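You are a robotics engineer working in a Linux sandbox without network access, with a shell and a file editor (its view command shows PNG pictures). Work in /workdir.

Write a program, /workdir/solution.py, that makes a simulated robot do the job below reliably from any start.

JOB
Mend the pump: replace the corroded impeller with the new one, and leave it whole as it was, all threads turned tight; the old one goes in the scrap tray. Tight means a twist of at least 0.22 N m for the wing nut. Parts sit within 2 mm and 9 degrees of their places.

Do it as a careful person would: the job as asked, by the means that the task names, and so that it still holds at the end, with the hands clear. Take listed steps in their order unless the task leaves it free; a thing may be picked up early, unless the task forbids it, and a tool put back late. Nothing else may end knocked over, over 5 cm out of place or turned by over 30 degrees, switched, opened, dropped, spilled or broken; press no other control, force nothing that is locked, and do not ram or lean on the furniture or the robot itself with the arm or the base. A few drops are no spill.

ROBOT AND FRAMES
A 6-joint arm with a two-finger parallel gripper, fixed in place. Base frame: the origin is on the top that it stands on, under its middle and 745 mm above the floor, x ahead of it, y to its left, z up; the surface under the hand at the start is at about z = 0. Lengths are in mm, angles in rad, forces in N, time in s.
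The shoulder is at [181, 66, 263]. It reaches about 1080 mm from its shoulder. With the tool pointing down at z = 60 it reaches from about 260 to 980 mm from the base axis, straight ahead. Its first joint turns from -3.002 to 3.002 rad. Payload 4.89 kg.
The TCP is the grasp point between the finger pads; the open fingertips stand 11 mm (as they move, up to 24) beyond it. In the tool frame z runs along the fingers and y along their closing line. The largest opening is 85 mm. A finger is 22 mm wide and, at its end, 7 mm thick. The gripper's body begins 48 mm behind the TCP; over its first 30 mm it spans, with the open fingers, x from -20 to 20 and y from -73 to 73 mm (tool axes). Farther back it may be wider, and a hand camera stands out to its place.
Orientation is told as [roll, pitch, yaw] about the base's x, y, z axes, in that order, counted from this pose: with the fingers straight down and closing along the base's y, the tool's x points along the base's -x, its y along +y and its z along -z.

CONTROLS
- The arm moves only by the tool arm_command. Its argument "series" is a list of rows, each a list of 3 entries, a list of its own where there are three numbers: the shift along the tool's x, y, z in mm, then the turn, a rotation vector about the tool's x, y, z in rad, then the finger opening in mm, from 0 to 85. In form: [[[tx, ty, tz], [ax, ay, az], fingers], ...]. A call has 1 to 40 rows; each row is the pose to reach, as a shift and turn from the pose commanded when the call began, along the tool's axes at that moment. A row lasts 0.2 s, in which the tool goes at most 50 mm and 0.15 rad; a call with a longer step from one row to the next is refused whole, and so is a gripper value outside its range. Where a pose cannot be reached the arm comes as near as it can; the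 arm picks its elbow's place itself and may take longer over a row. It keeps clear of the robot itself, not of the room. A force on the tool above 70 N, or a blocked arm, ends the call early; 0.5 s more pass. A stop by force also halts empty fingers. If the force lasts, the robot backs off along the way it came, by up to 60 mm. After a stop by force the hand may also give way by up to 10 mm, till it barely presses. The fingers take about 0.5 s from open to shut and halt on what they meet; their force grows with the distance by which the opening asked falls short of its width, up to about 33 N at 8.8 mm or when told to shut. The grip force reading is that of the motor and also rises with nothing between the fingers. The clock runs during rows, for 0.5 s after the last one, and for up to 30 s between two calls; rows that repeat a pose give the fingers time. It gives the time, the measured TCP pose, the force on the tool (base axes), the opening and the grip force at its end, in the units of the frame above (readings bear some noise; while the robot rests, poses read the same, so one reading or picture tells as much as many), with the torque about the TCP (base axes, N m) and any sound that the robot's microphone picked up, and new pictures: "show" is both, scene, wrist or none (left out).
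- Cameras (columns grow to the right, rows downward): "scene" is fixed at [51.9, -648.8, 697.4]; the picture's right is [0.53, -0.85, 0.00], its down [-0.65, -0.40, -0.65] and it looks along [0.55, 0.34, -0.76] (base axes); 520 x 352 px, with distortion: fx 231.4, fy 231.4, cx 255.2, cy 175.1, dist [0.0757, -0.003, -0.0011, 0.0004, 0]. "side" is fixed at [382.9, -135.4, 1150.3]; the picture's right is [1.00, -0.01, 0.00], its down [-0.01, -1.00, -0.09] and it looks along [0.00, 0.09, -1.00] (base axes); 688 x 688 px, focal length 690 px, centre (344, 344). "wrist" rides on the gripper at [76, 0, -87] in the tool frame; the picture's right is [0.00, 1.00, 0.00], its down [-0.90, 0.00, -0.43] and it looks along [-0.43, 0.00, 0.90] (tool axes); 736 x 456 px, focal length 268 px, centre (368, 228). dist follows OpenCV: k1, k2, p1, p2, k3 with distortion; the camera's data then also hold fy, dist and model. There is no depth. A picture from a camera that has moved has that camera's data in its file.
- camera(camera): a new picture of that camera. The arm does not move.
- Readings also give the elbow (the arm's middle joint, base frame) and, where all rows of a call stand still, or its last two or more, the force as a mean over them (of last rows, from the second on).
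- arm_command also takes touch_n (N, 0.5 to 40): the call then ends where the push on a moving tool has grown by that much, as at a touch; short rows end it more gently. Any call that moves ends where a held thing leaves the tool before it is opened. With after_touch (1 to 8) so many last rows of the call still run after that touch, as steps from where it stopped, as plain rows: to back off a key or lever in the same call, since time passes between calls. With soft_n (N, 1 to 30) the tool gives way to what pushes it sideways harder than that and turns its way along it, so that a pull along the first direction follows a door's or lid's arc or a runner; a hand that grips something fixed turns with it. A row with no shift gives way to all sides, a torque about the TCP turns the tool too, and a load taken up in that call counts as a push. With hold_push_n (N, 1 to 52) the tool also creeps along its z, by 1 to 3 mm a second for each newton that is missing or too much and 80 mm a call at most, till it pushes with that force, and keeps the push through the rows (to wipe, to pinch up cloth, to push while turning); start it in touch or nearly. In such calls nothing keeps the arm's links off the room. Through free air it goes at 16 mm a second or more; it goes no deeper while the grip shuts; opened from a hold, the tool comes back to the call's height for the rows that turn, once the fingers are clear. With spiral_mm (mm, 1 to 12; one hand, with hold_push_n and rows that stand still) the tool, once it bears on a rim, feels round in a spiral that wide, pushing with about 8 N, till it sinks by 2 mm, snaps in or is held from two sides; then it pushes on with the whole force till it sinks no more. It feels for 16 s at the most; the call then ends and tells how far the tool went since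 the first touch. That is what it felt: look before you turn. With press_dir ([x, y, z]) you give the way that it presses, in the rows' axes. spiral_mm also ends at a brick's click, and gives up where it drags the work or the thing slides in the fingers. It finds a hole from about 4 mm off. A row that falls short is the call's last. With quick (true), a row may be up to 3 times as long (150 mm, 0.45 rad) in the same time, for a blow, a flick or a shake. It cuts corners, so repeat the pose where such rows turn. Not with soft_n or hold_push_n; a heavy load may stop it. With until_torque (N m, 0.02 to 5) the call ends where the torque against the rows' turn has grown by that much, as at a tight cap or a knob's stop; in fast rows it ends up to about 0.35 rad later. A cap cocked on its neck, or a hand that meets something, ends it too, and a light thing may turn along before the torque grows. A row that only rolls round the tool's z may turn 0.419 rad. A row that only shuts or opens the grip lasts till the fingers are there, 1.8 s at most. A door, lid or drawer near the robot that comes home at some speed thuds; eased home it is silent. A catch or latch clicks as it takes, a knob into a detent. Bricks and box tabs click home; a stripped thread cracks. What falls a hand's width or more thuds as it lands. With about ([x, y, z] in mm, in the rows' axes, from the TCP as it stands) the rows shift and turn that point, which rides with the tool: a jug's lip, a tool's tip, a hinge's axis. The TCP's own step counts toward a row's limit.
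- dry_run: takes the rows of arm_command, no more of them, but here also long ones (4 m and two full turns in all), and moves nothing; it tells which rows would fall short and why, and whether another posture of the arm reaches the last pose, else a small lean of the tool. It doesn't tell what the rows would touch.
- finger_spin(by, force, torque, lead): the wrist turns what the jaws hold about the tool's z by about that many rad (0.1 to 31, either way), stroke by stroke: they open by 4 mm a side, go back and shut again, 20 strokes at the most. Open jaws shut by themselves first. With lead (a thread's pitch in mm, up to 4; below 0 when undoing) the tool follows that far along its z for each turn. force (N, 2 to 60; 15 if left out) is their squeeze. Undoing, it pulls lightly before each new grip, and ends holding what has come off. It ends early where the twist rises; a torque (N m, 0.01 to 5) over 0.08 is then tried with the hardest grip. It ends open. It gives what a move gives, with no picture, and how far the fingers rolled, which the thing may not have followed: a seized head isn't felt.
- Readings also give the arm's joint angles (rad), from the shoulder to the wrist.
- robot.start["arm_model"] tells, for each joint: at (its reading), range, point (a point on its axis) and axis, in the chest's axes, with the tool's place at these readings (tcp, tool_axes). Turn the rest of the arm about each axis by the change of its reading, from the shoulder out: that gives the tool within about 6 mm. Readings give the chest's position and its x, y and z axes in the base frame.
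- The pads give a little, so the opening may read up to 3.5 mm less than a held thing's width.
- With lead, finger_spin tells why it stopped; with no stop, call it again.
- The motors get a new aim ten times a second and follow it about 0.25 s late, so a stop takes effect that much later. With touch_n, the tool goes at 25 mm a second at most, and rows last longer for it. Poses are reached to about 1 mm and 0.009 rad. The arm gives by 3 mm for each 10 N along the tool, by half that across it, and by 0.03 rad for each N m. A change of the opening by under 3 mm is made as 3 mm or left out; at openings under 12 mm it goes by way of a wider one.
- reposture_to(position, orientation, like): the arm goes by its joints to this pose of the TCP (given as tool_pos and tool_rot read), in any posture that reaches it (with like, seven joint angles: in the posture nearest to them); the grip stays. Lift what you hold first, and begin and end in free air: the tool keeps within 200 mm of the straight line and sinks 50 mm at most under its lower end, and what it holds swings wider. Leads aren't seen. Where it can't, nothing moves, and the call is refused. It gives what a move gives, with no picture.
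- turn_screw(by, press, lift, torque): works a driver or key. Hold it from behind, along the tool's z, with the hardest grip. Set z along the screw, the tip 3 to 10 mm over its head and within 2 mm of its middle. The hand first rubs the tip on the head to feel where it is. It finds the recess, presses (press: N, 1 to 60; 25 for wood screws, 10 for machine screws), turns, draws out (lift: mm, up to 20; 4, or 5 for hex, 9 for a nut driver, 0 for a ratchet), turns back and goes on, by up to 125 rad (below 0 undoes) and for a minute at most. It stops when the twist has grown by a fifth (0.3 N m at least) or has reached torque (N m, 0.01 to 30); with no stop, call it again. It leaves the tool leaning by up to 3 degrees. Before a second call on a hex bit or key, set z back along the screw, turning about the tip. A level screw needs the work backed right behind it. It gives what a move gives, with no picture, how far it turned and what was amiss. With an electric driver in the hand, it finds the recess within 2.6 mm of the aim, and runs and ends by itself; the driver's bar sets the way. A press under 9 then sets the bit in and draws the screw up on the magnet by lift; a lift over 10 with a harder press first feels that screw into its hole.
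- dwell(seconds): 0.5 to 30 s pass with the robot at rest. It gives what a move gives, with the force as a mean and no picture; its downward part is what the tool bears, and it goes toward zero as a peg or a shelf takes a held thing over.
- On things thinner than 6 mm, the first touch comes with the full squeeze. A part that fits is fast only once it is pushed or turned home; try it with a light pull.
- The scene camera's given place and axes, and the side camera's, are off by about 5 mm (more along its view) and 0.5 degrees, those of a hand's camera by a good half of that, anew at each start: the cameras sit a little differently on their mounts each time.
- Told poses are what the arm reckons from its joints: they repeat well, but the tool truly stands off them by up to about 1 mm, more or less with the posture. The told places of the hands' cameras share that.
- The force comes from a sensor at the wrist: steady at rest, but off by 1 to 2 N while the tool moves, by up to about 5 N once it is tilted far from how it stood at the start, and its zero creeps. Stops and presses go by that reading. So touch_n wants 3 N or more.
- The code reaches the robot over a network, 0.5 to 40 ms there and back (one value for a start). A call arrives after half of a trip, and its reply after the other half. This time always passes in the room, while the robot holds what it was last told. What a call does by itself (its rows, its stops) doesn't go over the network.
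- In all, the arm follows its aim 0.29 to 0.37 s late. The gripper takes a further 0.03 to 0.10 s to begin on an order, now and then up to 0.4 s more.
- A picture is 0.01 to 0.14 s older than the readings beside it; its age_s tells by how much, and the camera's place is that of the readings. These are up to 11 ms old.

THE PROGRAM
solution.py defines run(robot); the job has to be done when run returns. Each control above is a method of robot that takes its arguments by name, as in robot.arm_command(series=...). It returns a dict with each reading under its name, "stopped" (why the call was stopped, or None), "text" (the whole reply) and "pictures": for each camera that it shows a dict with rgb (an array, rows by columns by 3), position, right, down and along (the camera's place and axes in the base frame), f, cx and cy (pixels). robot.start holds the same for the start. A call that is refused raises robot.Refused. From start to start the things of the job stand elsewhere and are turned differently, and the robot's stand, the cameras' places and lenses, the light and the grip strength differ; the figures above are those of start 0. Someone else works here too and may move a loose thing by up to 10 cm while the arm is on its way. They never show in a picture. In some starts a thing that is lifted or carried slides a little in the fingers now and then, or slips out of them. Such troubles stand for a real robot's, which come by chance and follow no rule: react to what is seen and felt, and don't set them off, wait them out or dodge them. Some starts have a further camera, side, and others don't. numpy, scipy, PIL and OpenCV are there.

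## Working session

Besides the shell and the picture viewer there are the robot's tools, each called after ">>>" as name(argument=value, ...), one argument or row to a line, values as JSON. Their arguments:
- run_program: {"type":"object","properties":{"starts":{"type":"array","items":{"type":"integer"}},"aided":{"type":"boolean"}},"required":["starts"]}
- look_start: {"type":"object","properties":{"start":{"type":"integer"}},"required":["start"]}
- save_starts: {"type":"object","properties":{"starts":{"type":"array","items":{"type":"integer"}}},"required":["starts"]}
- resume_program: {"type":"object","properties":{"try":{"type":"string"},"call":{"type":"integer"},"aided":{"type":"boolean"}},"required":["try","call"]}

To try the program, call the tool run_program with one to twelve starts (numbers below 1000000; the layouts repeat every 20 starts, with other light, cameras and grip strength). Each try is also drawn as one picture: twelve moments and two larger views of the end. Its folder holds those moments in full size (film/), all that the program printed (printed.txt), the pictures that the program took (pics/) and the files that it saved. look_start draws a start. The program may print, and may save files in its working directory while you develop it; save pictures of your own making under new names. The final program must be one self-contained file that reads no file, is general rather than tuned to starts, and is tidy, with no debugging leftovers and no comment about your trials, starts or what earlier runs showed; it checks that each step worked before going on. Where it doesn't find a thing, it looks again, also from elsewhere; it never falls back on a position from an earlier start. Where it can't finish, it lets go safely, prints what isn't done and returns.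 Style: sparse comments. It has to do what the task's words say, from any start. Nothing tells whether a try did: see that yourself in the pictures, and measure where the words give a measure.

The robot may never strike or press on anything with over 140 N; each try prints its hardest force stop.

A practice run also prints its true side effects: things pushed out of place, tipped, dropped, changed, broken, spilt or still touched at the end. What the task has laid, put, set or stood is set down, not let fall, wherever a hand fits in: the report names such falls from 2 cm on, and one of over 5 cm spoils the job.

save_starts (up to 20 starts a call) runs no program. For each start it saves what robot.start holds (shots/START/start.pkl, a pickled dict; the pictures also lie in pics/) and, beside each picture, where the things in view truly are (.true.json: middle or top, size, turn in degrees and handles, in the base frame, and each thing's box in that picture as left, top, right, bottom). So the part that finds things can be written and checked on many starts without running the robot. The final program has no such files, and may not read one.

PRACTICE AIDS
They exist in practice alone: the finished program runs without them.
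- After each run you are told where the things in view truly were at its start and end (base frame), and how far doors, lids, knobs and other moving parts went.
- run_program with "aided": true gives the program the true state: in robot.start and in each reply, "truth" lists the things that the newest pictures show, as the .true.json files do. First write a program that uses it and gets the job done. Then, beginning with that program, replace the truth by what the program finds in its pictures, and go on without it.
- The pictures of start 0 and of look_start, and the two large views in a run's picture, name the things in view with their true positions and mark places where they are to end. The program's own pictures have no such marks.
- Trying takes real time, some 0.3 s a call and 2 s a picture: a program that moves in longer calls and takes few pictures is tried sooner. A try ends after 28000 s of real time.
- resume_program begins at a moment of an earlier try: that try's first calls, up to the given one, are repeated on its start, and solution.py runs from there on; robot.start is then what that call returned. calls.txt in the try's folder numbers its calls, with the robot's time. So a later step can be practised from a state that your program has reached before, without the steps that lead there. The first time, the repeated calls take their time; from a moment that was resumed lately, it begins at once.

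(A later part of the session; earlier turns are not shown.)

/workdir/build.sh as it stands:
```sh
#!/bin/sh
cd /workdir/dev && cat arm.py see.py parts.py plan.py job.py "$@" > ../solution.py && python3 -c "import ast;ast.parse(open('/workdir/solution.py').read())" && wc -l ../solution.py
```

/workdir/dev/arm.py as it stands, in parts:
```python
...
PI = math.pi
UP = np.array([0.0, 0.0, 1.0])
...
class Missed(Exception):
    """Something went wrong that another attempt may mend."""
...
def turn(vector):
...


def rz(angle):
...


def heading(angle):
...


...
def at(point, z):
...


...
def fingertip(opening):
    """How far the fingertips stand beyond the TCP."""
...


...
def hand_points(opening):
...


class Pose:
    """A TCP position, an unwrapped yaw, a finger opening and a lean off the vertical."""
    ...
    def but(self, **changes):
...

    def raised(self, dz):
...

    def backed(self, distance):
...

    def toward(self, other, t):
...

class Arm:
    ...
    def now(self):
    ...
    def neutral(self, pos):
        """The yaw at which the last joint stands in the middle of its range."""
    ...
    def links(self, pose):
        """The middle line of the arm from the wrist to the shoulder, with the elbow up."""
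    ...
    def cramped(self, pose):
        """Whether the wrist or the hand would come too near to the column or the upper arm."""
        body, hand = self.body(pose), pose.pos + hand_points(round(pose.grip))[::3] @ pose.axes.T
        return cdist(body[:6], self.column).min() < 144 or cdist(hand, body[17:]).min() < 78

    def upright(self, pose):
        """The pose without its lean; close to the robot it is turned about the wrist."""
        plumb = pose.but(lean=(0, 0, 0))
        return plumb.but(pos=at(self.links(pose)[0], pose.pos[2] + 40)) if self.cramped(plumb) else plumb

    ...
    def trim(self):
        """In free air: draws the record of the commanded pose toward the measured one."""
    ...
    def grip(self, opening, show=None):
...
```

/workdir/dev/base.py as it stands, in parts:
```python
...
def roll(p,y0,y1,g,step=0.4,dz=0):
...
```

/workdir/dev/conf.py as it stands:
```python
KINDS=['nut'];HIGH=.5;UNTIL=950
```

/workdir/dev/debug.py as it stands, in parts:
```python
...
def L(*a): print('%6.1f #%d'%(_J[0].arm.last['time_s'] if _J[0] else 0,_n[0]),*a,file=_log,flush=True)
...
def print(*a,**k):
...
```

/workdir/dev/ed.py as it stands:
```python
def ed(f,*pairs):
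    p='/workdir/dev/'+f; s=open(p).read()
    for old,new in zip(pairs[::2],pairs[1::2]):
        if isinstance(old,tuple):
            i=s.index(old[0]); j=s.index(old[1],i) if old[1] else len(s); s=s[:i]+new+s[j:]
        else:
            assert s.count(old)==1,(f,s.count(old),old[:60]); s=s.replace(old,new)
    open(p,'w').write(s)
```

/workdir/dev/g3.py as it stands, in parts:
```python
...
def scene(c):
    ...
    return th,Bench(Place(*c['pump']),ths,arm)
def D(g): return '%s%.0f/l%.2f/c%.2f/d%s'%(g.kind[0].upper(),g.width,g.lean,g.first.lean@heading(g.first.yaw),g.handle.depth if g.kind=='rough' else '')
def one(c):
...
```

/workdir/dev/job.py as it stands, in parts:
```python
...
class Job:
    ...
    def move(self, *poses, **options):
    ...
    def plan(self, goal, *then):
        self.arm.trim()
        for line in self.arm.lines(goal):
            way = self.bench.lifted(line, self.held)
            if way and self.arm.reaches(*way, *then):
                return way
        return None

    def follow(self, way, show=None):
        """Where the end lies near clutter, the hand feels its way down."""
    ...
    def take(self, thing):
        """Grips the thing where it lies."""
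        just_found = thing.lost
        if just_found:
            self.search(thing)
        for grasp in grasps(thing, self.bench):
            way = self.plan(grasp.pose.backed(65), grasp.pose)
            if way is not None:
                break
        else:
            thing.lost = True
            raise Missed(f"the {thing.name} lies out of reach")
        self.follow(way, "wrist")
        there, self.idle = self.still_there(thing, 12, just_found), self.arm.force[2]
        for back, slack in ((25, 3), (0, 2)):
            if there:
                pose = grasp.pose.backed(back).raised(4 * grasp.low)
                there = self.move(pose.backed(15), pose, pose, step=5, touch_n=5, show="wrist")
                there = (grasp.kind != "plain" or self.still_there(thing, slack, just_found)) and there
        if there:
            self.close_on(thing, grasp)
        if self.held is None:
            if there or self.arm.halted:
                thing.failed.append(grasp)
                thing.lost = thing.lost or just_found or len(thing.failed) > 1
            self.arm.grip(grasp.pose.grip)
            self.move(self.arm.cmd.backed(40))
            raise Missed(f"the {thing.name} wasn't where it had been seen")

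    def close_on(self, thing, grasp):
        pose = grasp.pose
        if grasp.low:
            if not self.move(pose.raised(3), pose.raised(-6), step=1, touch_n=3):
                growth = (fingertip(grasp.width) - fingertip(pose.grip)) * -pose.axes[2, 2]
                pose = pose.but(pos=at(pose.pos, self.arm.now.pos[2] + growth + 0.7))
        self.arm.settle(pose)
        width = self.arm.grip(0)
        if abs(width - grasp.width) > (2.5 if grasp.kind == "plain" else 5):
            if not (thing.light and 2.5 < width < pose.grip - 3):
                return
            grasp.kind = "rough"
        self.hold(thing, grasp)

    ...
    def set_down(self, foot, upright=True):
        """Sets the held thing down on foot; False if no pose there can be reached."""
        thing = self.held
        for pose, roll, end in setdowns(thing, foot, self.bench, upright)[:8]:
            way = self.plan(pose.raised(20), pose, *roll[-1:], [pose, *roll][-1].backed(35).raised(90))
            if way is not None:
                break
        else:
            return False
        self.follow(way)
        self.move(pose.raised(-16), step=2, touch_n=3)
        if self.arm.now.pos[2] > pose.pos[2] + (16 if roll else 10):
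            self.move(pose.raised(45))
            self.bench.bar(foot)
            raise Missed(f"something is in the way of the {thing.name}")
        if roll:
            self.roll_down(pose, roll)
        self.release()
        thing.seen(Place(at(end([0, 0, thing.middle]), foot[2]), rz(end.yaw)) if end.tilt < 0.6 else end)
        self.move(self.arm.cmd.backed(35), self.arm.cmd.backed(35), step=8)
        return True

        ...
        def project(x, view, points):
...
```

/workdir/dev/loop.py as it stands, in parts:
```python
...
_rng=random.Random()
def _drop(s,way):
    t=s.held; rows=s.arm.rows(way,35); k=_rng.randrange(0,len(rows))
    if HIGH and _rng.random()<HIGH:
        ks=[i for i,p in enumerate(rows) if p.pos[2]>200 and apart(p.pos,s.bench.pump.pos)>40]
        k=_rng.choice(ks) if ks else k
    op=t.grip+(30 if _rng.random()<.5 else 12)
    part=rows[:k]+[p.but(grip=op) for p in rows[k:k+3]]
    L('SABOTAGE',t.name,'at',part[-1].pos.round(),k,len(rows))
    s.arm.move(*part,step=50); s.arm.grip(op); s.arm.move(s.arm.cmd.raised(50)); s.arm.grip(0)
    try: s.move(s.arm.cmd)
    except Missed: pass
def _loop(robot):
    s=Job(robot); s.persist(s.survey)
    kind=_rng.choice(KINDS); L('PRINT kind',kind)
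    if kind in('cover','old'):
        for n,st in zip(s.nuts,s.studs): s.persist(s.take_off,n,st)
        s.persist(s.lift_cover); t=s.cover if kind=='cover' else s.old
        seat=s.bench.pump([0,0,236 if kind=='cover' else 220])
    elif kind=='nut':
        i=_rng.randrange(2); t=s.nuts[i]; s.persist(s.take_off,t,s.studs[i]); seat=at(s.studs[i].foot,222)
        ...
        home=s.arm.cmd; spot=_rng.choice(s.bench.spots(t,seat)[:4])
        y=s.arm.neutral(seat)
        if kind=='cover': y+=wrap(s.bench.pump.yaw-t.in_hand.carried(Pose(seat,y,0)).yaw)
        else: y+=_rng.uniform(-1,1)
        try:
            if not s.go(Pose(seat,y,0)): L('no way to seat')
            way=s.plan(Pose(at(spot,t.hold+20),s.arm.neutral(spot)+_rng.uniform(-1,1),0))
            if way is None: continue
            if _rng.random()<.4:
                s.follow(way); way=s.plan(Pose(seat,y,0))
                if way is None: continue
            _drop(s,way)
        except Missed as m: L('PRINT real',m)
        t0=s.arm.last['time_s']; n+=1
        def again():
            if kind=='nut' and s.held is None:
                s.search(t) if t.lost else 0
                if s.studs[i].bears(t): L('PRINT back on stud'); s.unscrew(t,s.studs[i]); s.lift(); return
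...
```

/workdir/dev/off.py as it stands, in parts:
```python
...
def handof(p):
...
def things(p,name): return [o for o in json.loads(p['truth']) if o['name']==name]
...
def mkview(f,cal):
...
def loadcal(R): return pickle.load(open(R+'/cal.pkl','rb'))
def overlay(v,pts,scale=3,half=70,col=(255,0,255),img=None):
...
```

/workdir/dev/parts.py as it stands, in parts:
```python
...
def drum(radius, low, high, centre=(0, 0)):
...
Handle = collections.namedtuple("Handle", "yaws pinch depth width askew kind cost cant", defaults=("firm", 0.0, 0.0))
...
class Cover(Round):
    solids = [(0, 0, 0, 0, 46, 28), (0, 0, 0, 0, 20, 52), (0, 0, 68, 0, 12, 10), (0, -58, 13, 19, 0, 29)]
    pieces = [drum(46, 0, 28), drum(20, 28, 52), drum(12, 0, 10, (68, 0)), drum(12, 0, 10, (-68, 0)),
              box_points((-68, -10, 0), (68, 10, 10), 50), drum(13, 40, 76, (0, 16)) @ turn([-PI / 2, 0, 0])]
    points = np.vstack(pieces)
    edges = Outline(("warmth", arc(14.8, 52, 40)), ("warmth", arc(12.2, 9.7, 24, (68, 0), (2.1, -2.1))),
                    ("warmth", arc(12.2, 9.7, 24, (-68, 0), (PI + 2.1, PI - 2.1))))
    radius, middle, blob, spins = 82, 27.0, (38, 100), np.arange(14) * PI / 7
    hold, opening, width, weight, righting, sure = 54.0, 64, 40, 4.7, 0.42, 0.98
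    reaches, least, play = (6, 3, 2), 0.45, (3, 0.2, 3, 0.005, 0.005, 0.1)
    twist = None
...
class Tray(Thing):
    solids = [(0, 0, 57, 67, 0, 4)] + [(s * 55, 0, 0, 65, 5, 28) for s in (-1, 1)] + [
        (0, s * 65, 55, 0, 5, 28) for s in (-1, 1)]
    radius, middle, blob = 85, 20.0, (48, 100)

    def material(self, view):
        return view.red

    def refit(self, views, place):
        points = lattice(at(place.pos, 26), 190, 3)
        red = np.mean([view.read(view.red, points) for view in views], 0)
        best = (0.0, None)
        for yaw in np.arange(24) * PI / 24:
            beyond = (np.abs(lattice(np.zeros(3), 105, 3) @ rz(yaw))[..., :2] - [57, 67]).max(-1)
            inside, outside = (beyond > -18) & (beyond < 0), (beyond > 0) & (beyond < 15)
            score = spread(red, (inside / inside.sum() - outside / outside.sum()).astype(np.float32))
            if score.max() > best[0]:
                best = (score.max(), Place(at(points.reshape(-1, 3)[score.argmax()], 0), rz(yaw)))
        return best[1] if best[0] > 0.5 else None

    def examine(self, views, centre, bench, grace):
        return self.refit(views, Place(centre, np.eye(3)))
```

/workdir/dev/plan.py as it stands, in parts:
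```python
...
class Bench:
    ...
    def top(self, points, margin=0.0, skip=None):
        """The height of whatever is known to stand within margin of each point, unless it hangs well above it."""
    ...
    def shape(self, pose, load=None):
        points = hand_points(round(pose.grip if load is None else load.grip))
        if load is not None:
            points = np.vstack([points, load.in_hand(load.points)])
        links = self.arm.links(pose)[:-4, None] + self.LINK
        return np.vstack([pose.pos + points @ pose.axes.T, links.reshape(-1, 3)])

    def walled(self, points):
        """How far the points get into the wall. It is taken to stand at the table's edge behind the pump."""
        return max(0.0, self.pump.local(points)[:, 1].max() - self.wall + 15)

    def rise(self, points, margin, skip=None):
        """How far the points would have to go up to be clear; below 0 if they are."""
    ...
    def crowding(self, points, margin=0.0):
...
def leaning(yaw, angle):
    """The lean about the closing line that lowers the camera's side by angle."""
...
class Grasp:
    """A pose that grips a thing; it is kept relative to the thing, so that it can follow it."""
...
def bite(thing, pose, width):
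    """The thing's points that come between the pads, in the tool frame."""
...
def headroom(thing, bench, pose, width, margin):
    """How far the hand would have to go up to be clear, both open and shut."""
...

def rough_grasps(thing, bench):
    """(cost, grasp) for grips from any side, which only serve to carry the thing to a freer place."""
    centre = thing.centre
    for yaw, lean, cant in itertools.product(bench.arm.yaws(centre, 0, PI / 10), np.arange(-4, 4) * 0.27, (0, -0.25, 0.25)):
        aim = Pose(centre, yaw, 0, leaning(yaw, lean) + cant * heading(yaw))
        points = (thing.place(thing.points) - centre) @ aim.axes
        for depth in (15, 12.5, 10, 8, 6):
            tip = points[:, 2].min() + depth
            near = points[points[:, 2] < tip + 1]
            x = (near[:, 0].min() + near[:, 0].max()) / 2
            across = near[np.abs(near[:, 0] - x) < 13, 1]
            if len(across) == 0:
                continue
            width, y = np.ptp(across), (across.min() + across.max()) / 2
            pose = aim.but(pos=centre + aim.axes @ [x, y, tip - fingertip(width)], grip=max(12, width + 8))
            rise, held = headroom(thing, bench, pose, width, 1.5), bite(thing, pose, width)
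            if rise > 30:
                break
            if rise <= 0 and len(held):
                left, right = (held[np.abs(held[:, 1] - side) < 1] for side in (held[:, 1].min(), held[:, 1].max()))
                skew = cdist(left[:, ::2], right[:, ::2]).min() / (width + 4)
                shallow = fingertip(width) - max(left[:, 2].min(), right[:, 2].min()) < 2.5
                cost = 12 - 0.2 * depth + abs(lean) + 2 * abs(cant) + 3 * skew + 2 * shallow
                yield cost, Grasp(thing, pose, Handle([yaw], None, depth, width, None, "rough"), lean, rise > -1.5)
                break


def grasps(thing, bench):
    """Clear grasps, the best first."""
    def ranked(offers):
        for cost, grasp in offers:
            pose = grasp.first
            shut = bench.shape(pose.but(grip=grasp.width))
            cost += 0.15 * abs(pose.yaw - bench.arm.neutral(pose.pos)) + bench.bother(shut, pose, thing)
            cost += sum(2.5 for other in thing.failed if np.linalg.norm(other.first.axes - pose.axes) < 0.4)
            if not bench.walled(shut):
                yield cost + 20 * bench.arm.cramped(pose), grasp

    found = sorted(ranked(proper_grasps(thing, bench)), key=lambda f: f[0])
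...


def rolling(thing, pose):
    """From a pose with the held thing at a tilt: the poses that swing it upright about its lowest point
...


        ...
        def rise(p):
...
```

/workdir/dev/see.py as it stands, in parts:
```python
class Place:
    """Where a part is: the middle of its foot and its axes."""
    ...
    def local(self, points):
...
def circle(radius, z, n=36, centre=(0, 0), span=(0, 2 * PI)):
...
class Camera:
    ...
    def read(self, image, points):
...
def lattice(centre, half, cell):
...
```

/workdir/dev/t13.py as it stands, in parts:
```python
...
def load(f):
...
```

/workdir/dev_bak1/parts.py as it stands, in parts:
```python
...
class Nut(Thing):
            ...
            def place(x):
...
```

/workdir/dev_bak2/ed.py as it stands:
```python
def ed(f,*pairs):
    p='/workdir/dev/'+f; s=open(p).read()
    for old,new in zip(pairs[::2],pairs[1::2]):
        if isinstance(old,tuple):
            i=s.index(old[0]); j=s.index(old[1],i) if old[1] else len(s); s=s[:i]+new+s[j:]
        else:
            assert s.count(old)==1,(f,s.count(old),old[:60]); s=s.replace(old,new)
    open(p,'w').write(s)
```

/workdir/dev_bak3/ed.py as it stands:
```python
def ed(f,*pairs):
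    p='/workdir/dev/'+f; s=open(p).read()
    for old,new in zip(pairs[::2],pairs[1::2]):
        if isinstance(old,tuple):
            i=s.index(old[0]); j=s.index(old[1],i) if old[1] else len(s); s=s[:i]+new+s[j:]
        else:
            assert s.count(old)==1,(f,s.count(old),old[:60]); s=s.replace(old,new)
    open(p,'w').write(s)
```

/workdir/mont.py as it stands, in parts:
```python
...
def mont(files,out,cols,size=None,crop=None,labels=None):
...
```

View /workdir/v/a.png

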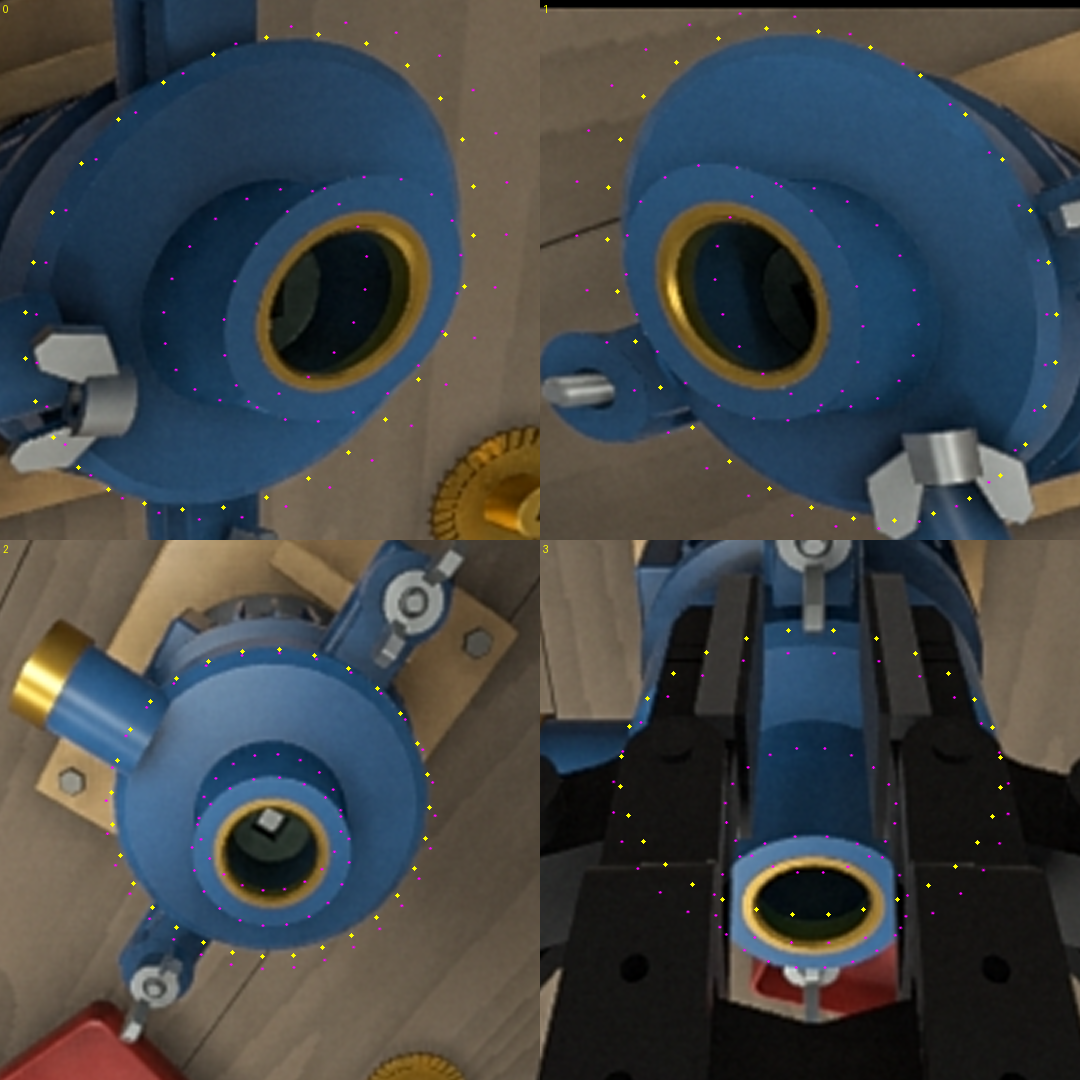

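```bash
cd /workdir/dev; python3 - <<'E'
exec(open('off.py').read())
R='/workdir/runs/030_start5'; cal=loadcal(R); P=Place(at(cal['c'],150),rz(cal['yaw']))
ims=[]
for f in (glob.glob(R+'/d061*png')+glob.glob(R+'/d062*png')):
    v=mkview(f,cal); pts=P(np.vstack([circle(43,18,40),circle(20,52,20),circle(20,24,20)]))
    a=overlay(v,pts,3,105); 
    uv=v.project(pts); c=np.round((uv.max(0)+uv.min(0))/2).astype(int)
    out=np.vstack([circle(45,0,40),drum(11,46,76,(0,13))@turn([-PI/2,0,0])])
    for q in v.project(P(out)): cv2.circle(a,tuple(np.round((q-c+105)*3).astype(int)),2,(255,255,0),-1)
    ims.append(a)
mont(ims,'/workdir/v/a.png',2)
E
```

```text
(no output)
```

View /workdir/v/a.png

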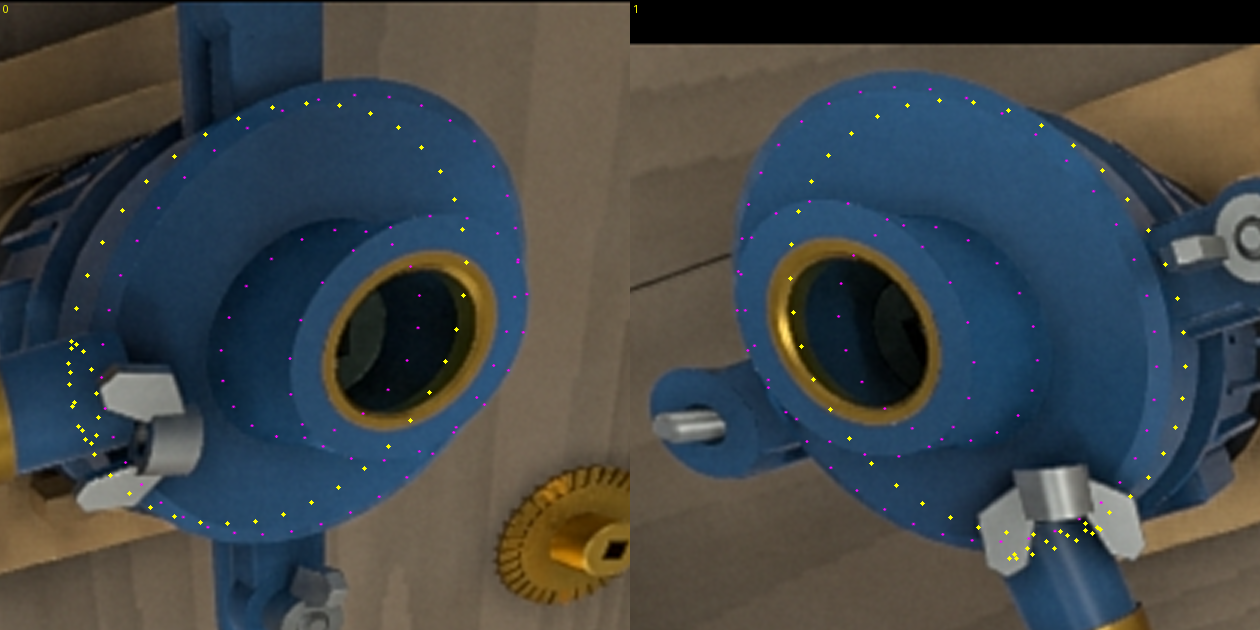

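```bash
cd /workdir/dev; python3 - <<'E'
from ed import ed
ed('parts.py',
"[(0, 0, 0, 0, 46, 28), (0, 0, 0, 0, 20, 52), (0, 0, 68, 0, 12, 10), (0, -58, 13, 19, 0, 29)]",
"[(0, 0, 0, 0, 46, 19), (0, 0, 0, 0, 30, 22), (0, 0, 0, 0, 20, 52), (0, 0, 68, 0, 12, 10),\n              (0, -59, 12, 18, 0, 29)]",
"    pieces = [drum(46, 0, 28), drum(20, 28, 52), drum(12, 0, 10, (68, 0)), drum(12, 0, 10, (-68, 0)),",
"    pieces = [drum(46, 0, 17), drum(20, 17, 52), drum(12, 0, 10, (68, 0)), drum(12, 0, 10, (-68, 0)),")
E
python3 - <<'E'
exec(open('g3.py').read().split("if __name__")[0])
C=pickle.load(open('cases030.pkl','rb'))
for c in C:
    if 'start5/ex006' in c['f']: print(one(c))
    if 'start15/ex002' in c['f']:
        th,b=scene(c); print(b.pump.local(th.place.pos),(b.pump.axes.T@th.place.axes).round(2)); tr=b.things[3]; print(tr.lost,b.pump.local(tr.place.pos),tr.place.yaw-b.pump.yaw); print(b.rise(th.place(th.points),0,th), c['true'])
        print(tr.place.local(th.place(th.points)).min(0),tr.place.local(th.place(th.points)).max(0))
        R=os.path.dirname(c['f']); cal=loadcal(R); ims=[]
        for f in glob.glob(R+'/d02[01]*png'):
            v=mkview(f,cal); e=np.vstack([np.linspace([sx*55,-65,28],[sx*55,65,28],30) for sx in(-1,1)]+[np.linspace([-55,sx*65,28],[55,sx*65,28],30) for sx in(-1,1)])
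            ims.append(overlay(v,np.vstack([tr.place(e),th.place(th.points[::3])]),2,150))
        mont(ims,'/workdir/v/a.png',2)
E
```

```text
[89.66 92.83  7.78] [[-0.61 -0.01 -0.79]
 [ 0.65 -0.59 -0.49]
 [-0.46 -0.81  0.36]]
False [165.69  60.85   0.  ] 1.7068383788008088
23.35557067728779 {'name': 'wing nut', 'centre': [298.0, -581.0, 11.0], 'size': [34.0, 15.0, 22.0], 'yaw': -137.0, 'tilt': 67, 'foot_top_z': [-8.0, 30.0]}
[21.36 67.06  0.8 ] [51.29 96.88 24.09]
0_start5/ex006  uv[ 11. -38. 177.] t91: 0 proper; R25/l0.27/c-0.00/d10 R32/l0.00/c-0.25/d10 R25/l-0.27/c0.00/d10 10.4s
```

View /workdir/v/a.png

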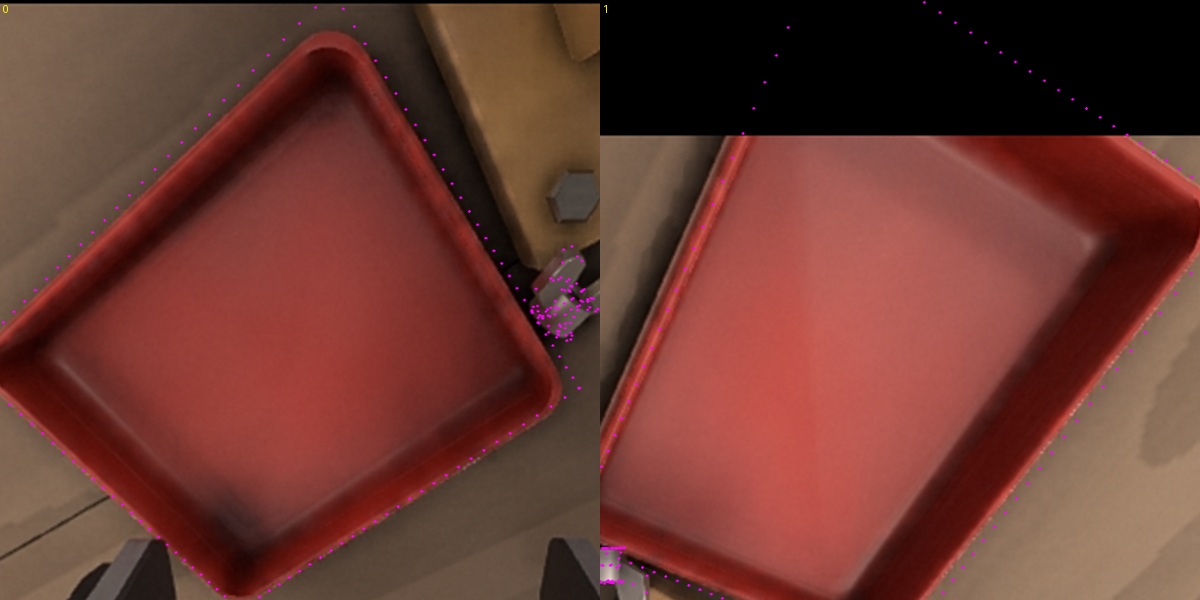

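```bash
cd /workdir/dev; python3 - <<'E'
from ed import ed
ed('parts.py',
("    solids = [(0, 0, 57, 67, 0, 4)]","    radius, middle, blob = 85"),
"""    solids = [(0, 0, 53, 63, 0, 4), (-52, 0, 0, 62, 3.5, 28), (52, 0, 0, 62, 3.5, 28), (0, -62, 52, 0, 3.5, 28),
              (0, 62, 52, 0, 3.5, 28)]
""",
"""        points = lattice(at(place.pos, 26), 190, 3)""","""        points = lattice(at(place.pos, 26), 190, 2)""",
"np.arange(24) * PI / 24:\n            beyond = (np.abs(lattice(np.zeros(3), 105, 3) @ rz(yaw))[..., :2] - [57, 67]).max(-1)",
"np.arange(60) * PI / 60:\n            beyond = (np.abs(lattice(np.zeros(3), 104, 2) @ rz(yaw))[..., :2] - [56, 66]).max(-1)")
ed('plan.py',
("def rough_grasps(thing","def grasps(thing"),
'''def rough_grasp(thing, bench, aim, shift):
    """(cost, pose, width, rise) for the deepest clear grip in the attitude of aim, or None."""
    points = (thing.place(thing.points) - aim.pos) @ aim.axes
    for depth in (15, 12.5, 10, 8, 6):
        tip = points[:, 2].min() + depth
        near = points[points[:, 2] < tip + 1]
        x = (near[:, 0].min() + near[:, 0].max()) / 2 + shift
        across = near[np.abs(near[:, 0] - x) < 13, 1]
        if len(across) == 0:
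            return None
        width, y = np.ptp(across), (across.min() + across.max()) / 2
        pose = aim.but(pos=aim.pos + aim.axes @ [x, y, tip - fingertip(width)], grip=max(12, width + 8))
        rise, held = headroom(thing, bench, pose, width, 1.5), bite(thing, pose, width)
        if rise > 30 or len(held) == 0:
            return None
        if rise <= 0:
            left, right = (held[np.abs(held[:, 1] - side) < 1] for side in (held[:, 1].min(), held[:, 1].max()))
            skew = cdist(left[:, ::2], right[:, ::2]).min() / (width + 4)
            shallow = fingertip(width) - max(left[:, 2].min(), right[:, 2].min()) < 2.5
            return 12 - 0.2 * depth + 3 * skew + 2 * shallow + 0.15 * abs(shift), pose, width, rise


def rough_grasps(thing, bench):
    """(cost, grasp) for grips from any side, which only serve to carry the thing to a freer place."""
    yaws, leans = bench.arm.yaws(thing.centre, 0, PI / 10), np.arange(-4, 4) * 0.27
    for yaw, lean, cant in itertools.product(yaws, leans, (0, -0.22, 0.22, -0.45, 0.45)):
        aim = Pose(thing.centre, yaw, 0, leaning(yaw, lean) + cant * heading(yaw))
        if bench.rise(bench.shape(aim.backed(35)), 0, thing) < 10:
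            fits = (rough_grasp(thing, bench, aim, shift) for shift in (0, -6, 6))
            for cost, pose, width, rise in itertools.islice(filter(None, fits), 1):
                handle = Handle([yaw], None, None, width, None, "rough")
                yield cost + abs(lean) + 2 * abs(cant), Grasp(thing, pose, handle, lean, rise > -1.5)


''')
E
sed -i "s/g.handle.depth if g.kind=='rough' else ''/''/" g3.py
python3 - <<'E'
exec(open('g3.py').read().split("if __name__")[0])
C=pickle.load(open('cases030.pkl','rb'))
for c in C:
    if any(k in c['f'] for k in ('start5/ex006','start15/ex002','start12/ex004','start17/ex013','start6/ex003')): print(one(c))
E
```

```text
_start12/ex004  uv[104. -24.   8.] t88: 0 proper; R33/l-1.08/c0.00/d R28/l-1.08/c0.00/d R33/l-1.08/c0.00/d 18.6s
_start15/ex002  uv[83. 88. 11.] t69: NONE
_start17/ex013  uv[117.  48.   5.] t124: 0 proper; R28/l0.54/c-0.00/d R25/l0.27/c-0.22/d R28/l-0.54/c0.00/d 20.6s
0_start5/ex006  uv[ 11. -38. 177.] t91: 0 proper; R32/l0.00/c-0.22/d R34/l0.54/c0.22/d R25/l0.27/c-0.00/d 40.6s
0_start6/ex003  uv[79. 21. 25.] t0: 0 proper; R35/l0.54/c-0.22/d R33/l-0.81/c0.00/d R33/l0.54/c-0.00/d 10.0s
```

```bash
cd /workdir/dev; python3 - <<'E'
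from ed import ed
ed('plan.py',
"def rolling(thing, pose):",
'''def drags(thing, bench):
    """Ways to draw a thing along under the shut fingertips, the best first, as (pose on it, pose at the end)."""
    body, found = thing.place(thing.points), []
    crest = body[body[:, 2] > body[:, 2].max() - 3]
    crest = crest[cdist(crest, crest).sum(1).argmin()]
    for angle in np.arange(16) * PI / 8:
        way = np.array([10, 20, 32, 45])[:, None] * heading(angle)
        snag = np.mean([(bench.top(body + step, 1, thing) > body[:, 2] + 2).mean() for step in way])
        room = sum(bench.rise(body + way[-1], margin, thing) < 3 for margin in (8, 16, 30))
        for yaw, lean in itertools.product(bench.arm.yaws(crest, 0, PI / 6), np.arange(-3, 3) * 0.27):
            pose = Pose(crest + 11 * abs(math.sin(lean)) * UP, yaw, 0, leaning(yaw, lean)).backed(fingertip(0))
            end = pose.but(pos=pose.pos + way[-1])
            if snag < 0.15 and all(bench.rise(bench.shape(p), 2, thing) < 0 for p in (pose, pose.toward(end, 0.5), end)):
                cost = 40 * snag - room + abs(lean) + 0.15 * abs(yaw - bench.arm.neutral(crest))
                found.append((cost + 20 * bench.arm.cramped(pose) + 30 * bench.crowding(bench.shape(end)), pose, end))
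    return [way[1:] for way in sorted(found, key=lambda f: f[0])]


def rolling(thing, pose):''')
ed('job.py',
"""            thing.lost = True
            raise Missed(f"the {thing.name} lies out of reach")
""","""            if thing.light and thing.place.pos[2] < 60:
                self.drag(thing)
            thing.lost = True
            raise Missed(f"the {thing.name} lay out of the fingers' reach")
""",
"    def close_on(self",'''    def drag(self, thing):
        """Draws the thing out of a corner."""
        for pose, end in drags(thing, self.bench)[:12]:
            way = self.plan(pose.backed(65), pose, end)
            if way is not None:
                self.follow(way)
                if self.move(pose.raised(6), step=5, touch_n=5) and not self.move(pose.raised(-5), step=1, touch_n=3):
                    self.move(end.raised(self.arm.now.pos[2] - pose.pos[2] - 3), step=2, touch_n=15)
                self.move(self.arm.cmd.raised(5).backed(50), step=8)
                return

    def close_on(self''')
s=open('loop.py').read()
s=s.replace("""            if _rng.random()<.4:
""","""            if _rng.random()<AIM:
                if not _aimed(s,t): continue
                way=None
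            elif _rng.random()<.4:
""").replace("            _drop(s,way)\n","            if way: _drop(s,way)\n")
s=s.replace("def _loop(robot):","""def _aimed(s,t):
    b=s.bench
    for _ in range(200):
        c=_rng.choice([b.pump.pos]*3+[x.place.pos for x in (s.tray,s.new) if not x.lost and x is not t])
        p=at(c+_rng.uniform(20,150 if c is b.pump.pos else 90)*heading(_rng.uniform(0,7)),0); y=s.arm.neutral(p)+_rng.uniform(-2,2)
        pose=Pose(at(p,t.hold+25),y,0,leaning(y,_rng.uniform(-.8,.6)))
        pose=pose.raised(max(0,b.rise(b.shape(pose,t),14,t)+22)); way=s.plan(pose)
        if way: break
    else: return False
    s.follow(way); op=t.grip+25; L('SABOTAGE',t.name,'at',pose.pos.round(),0,0)
    s.arm.grip(op); s.arm.move(s.arm.cmd.raised(50)); s.arm.grip(0)
    try: s.move(s.arm.cmd)
    except Missed: pass
    return True
def _loop(robot):""")
open('loop.py','w').write(s)
E
echo "KINDS=['nut'];HIGH=.5;AIM=.6;UNTIL=950" > conf.py
python3 - <<'E'
exec(open('g3.py').read().split("if __name__")[0])
C=pickle.load(open('cases030.pkl','rb'))
for c in C:
    if any(k in c['f'] for k in ('start15/ex002','start6/ex003')):
        th,b=scene(c); t=time.time(); d=drags(th,b); print(len(d),time.time()-t)
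        for p,e in d[:3]: print(b.pump.local(p.pos),b.pump.local(e.pos),p.lean)
# upper arm check for the two hits
for s,pos,rot in ((10,[485.8,-546.9,21.6],[0,1.22,-1.89]),(17,[399.8,-504,21.6],[0,1.22,-1.2]),(3,[180.8,-199.6,264.9],[0,0,-1.84])):
    c=[c for c in C if c['start']==s][0]; th,b=scene(c); p=handof(dict(tool_pos=pos,tool_rot=rot,width=50)); 
    U=(b.arm.links(p)[14:-4,None]+b.LINK).reshape(-1,3)
    print(s,'upper rise',b.rise(U,5,th),'v max',b.pump.local(U)[:,1].max())
E
cd ..; ./build.sh debug.py loop.py conf.py
```

```text
62 2.175107479095459
[82.73 74.09 47.8 ] [ 50.74 105.75  47.8 ] [-0.  0. -0.]
[82.69 80.48 49.86] [ 50.71 112.14  49.86] [-0.    0.27 -0.  ]
[95.05 74.15 50.04] [ 63.07 105.81  50.04] [0.54 0.   0.  ]
82 3.3831944465637207
[95.48  9.98 62.21] [127.31 -21.83  62.21] [0.47 0.27 0.  ]
[95.48  9.98 62.21] [137.06  -7.22  62.21] [0.47 0.27 0.  ]
[95.48  9.98 62.21] [140.48  10.    62.21] [0.47 0.27 0.  ]
10 upper rise -26.01009333809492 v max 104.40746786984812
17 upper rise -36.84524498876493 v max 131.20897765298992
3 upper rise -347.3318453397893 v max 463.24222074177055
2055 ../solution.py
```

```bash
cd /workdir/dev; python3 - <<'E'
exec(open('g3.py').read().split("if __name__")[0])
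C=pickle.load(open('cases030.pkl','rb'))
for s,pos,rot in ((10,[485.8,-546.9,21.6],[0,1.22,-1.89]),(10,[477.8,-574.7,34.2],[0,1.21,-1.88]),(17,[399.8,-504,21.6],[0,1.22,-1.2]),(17,[410.9,-531.4,47.5],[0,1.21,-1.2]),(3,[180.8,-199.6,264.9],[0,0,-1.84])):
    c=[c for c in C if c['start']==s][0]; th,b=scene(c); p=handof(dict(tool_pos=pos,tool_rot=rot,width=50)); L=b.arm.links(p)
    U=(L[14:-4,None]+b.LINK).reshape(-1,3)
    print(s,'upper rise',b.rise(U,5,th),'v max',b.pump.local(U)[:,1].max(),'end',L[5],'elbow',b.pump.local(L[14]),'corner',b.pump.local(L[17]),'far',np.linalg.norm(L[5]-b.arm.pivot))
E
cd ..; python3 - <<'E'
import json,glob
for f in sorted(glob.glob('runs/030_start10/d09[67]*json')): print(f,list(json.load(open(f)).keys()))
E
ls runs/030_start10/film runs/030_start17/film
```

```text
10 upper rise -26.01009333809492 v max 104.40746786984812 end [ 281.35 -758.24  196.3 ] elbow [  13.99 -168.75  327.24] corner [ 78.   -54.46 327.24] far 792.5655134649668
10 upper rise 18.0499893751674 v max 98.98088666630045 end [ 275.72 -783.47  210.96] elbow [  15.08 -176.72  270.59] corner [ 80.81 -63.4  270.59] far 814.1538488787526
17 upper rise -36.84524498876493 v max 131.20897765298992 end [ 351.41 -729.91  198.68] elbow [  29.05 -131.12  336.09] corner [ 81.58 -11.02 336.09] far 788.5056203034935
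17 upper rise 13.781325448563052 v max 129.9747582783987 end [ 361.87 -755.72  226.5 ] elbow [  34.74 -133.39  276.14] corner [ 87.21 -13.26 276.14] far 814.5389882640371
3 upper rise -347.3318453397893 v max 463.24222074177055 end [ 60.84 -91.13 506.94] elbow [-546.38  309.7   567.72] corner [-447.52  395.65  567.72] far 260.3139722434909
runs/030_start10/d096_take.json ['position', 'right', 'down', 'along', 'f', 'cx', 'cy', 'age_s', 'tool_pos', 'tool_rot', 'width', 'truth']
runs/030_start10/d097_take.json ['position', 'right', 'down', 'along', 'f', 'cx', 'cy', 'age_s', 'tool_pos', 'tool_rot', 'width', 'truth']
runs/030_start10/film:
00_0s.png
01_44s.png
02_88s.png
03_136s.png
04_195s.png
05_275s.png
06_401s.png
07_558s.png
08_781s.png
09_915s.png
10_1080s.png
11_1200s.png

runs/030_start17/film:
00_0s.png
01_41s.png
02_84s.png
03_149s.png
04_211s.png
05_303s.png
06_426s.png
07_608s.png
08_794s.png
09_982s.png
10_1155s.png
11_1290s.png
```

```bash
cd /workdir/dev; sed -i 's/cramped/awkward/g' arm.py plan.py job.py g3.py; python3 - <<'E'
from ed import ed
ed('arm.py',
('''        """Whether the wrist or the hand would come too near''',"    def upright("),
'''        """Whether the arm would be all but stretched, or the wrist or the hand too near to the robot itself."""
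        body, hand = self.body(pose), pose.pos + hand_points(round(pose.grip))[::3] @ pose.axes.T
        return bool(np.linalg.norm(body[5] - self.pivot) > 0.95 * (self.upper_arm + self.forearm)
                    or cdist(body[:6], self.column).min() < 144 or cdist(hand, body[17:]).min() < 78)

''')
ed('plan.py',
"- self.wall + 15)","- self.wall + 30)",
"""        links = self.arm.links(pose)[:-4, None] + self.LINK
        return np.vstack([pose.pos + points @ pose.axes.T, links.reshape(-1, 3)])
""","""        return np.vstack([pose.pos + points @ pose.axes.T, self.links(pose)])

    def links(self, pose):
        return (self.arm.links(pose)[:-4, None] + self.LINK).reshape(-1, 3)

    def fouls(self, pose):
        \"\"\"Whether the arm behind the hand would touch anything.\"\"\"
        links = self.links(pose)
        return self.rise(links, 0) > 8 or self.walled(links) > 0
""")
ed('job.py',
"""        self.arm.trim()
        for line in""","""        self.arm.trim()
        if any(self.bench.fouls(pose) for pose in (goal, *then)):
            return None
        for line in""",
"way = self.plan(pose.raised(20), pose, *roll[-1:], [pose, *roll][-1].backed(35).raised(90))",
"clear = [pose, *roll][-1].backed(35)\n            way = self.plan(pose.raised(20), pose, *roll[-1:], clear, clear.raised(90))")
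E
cd ..; ./build.sh debug.py loop.py conf.py
```

```text
2066 ../solution.py
```

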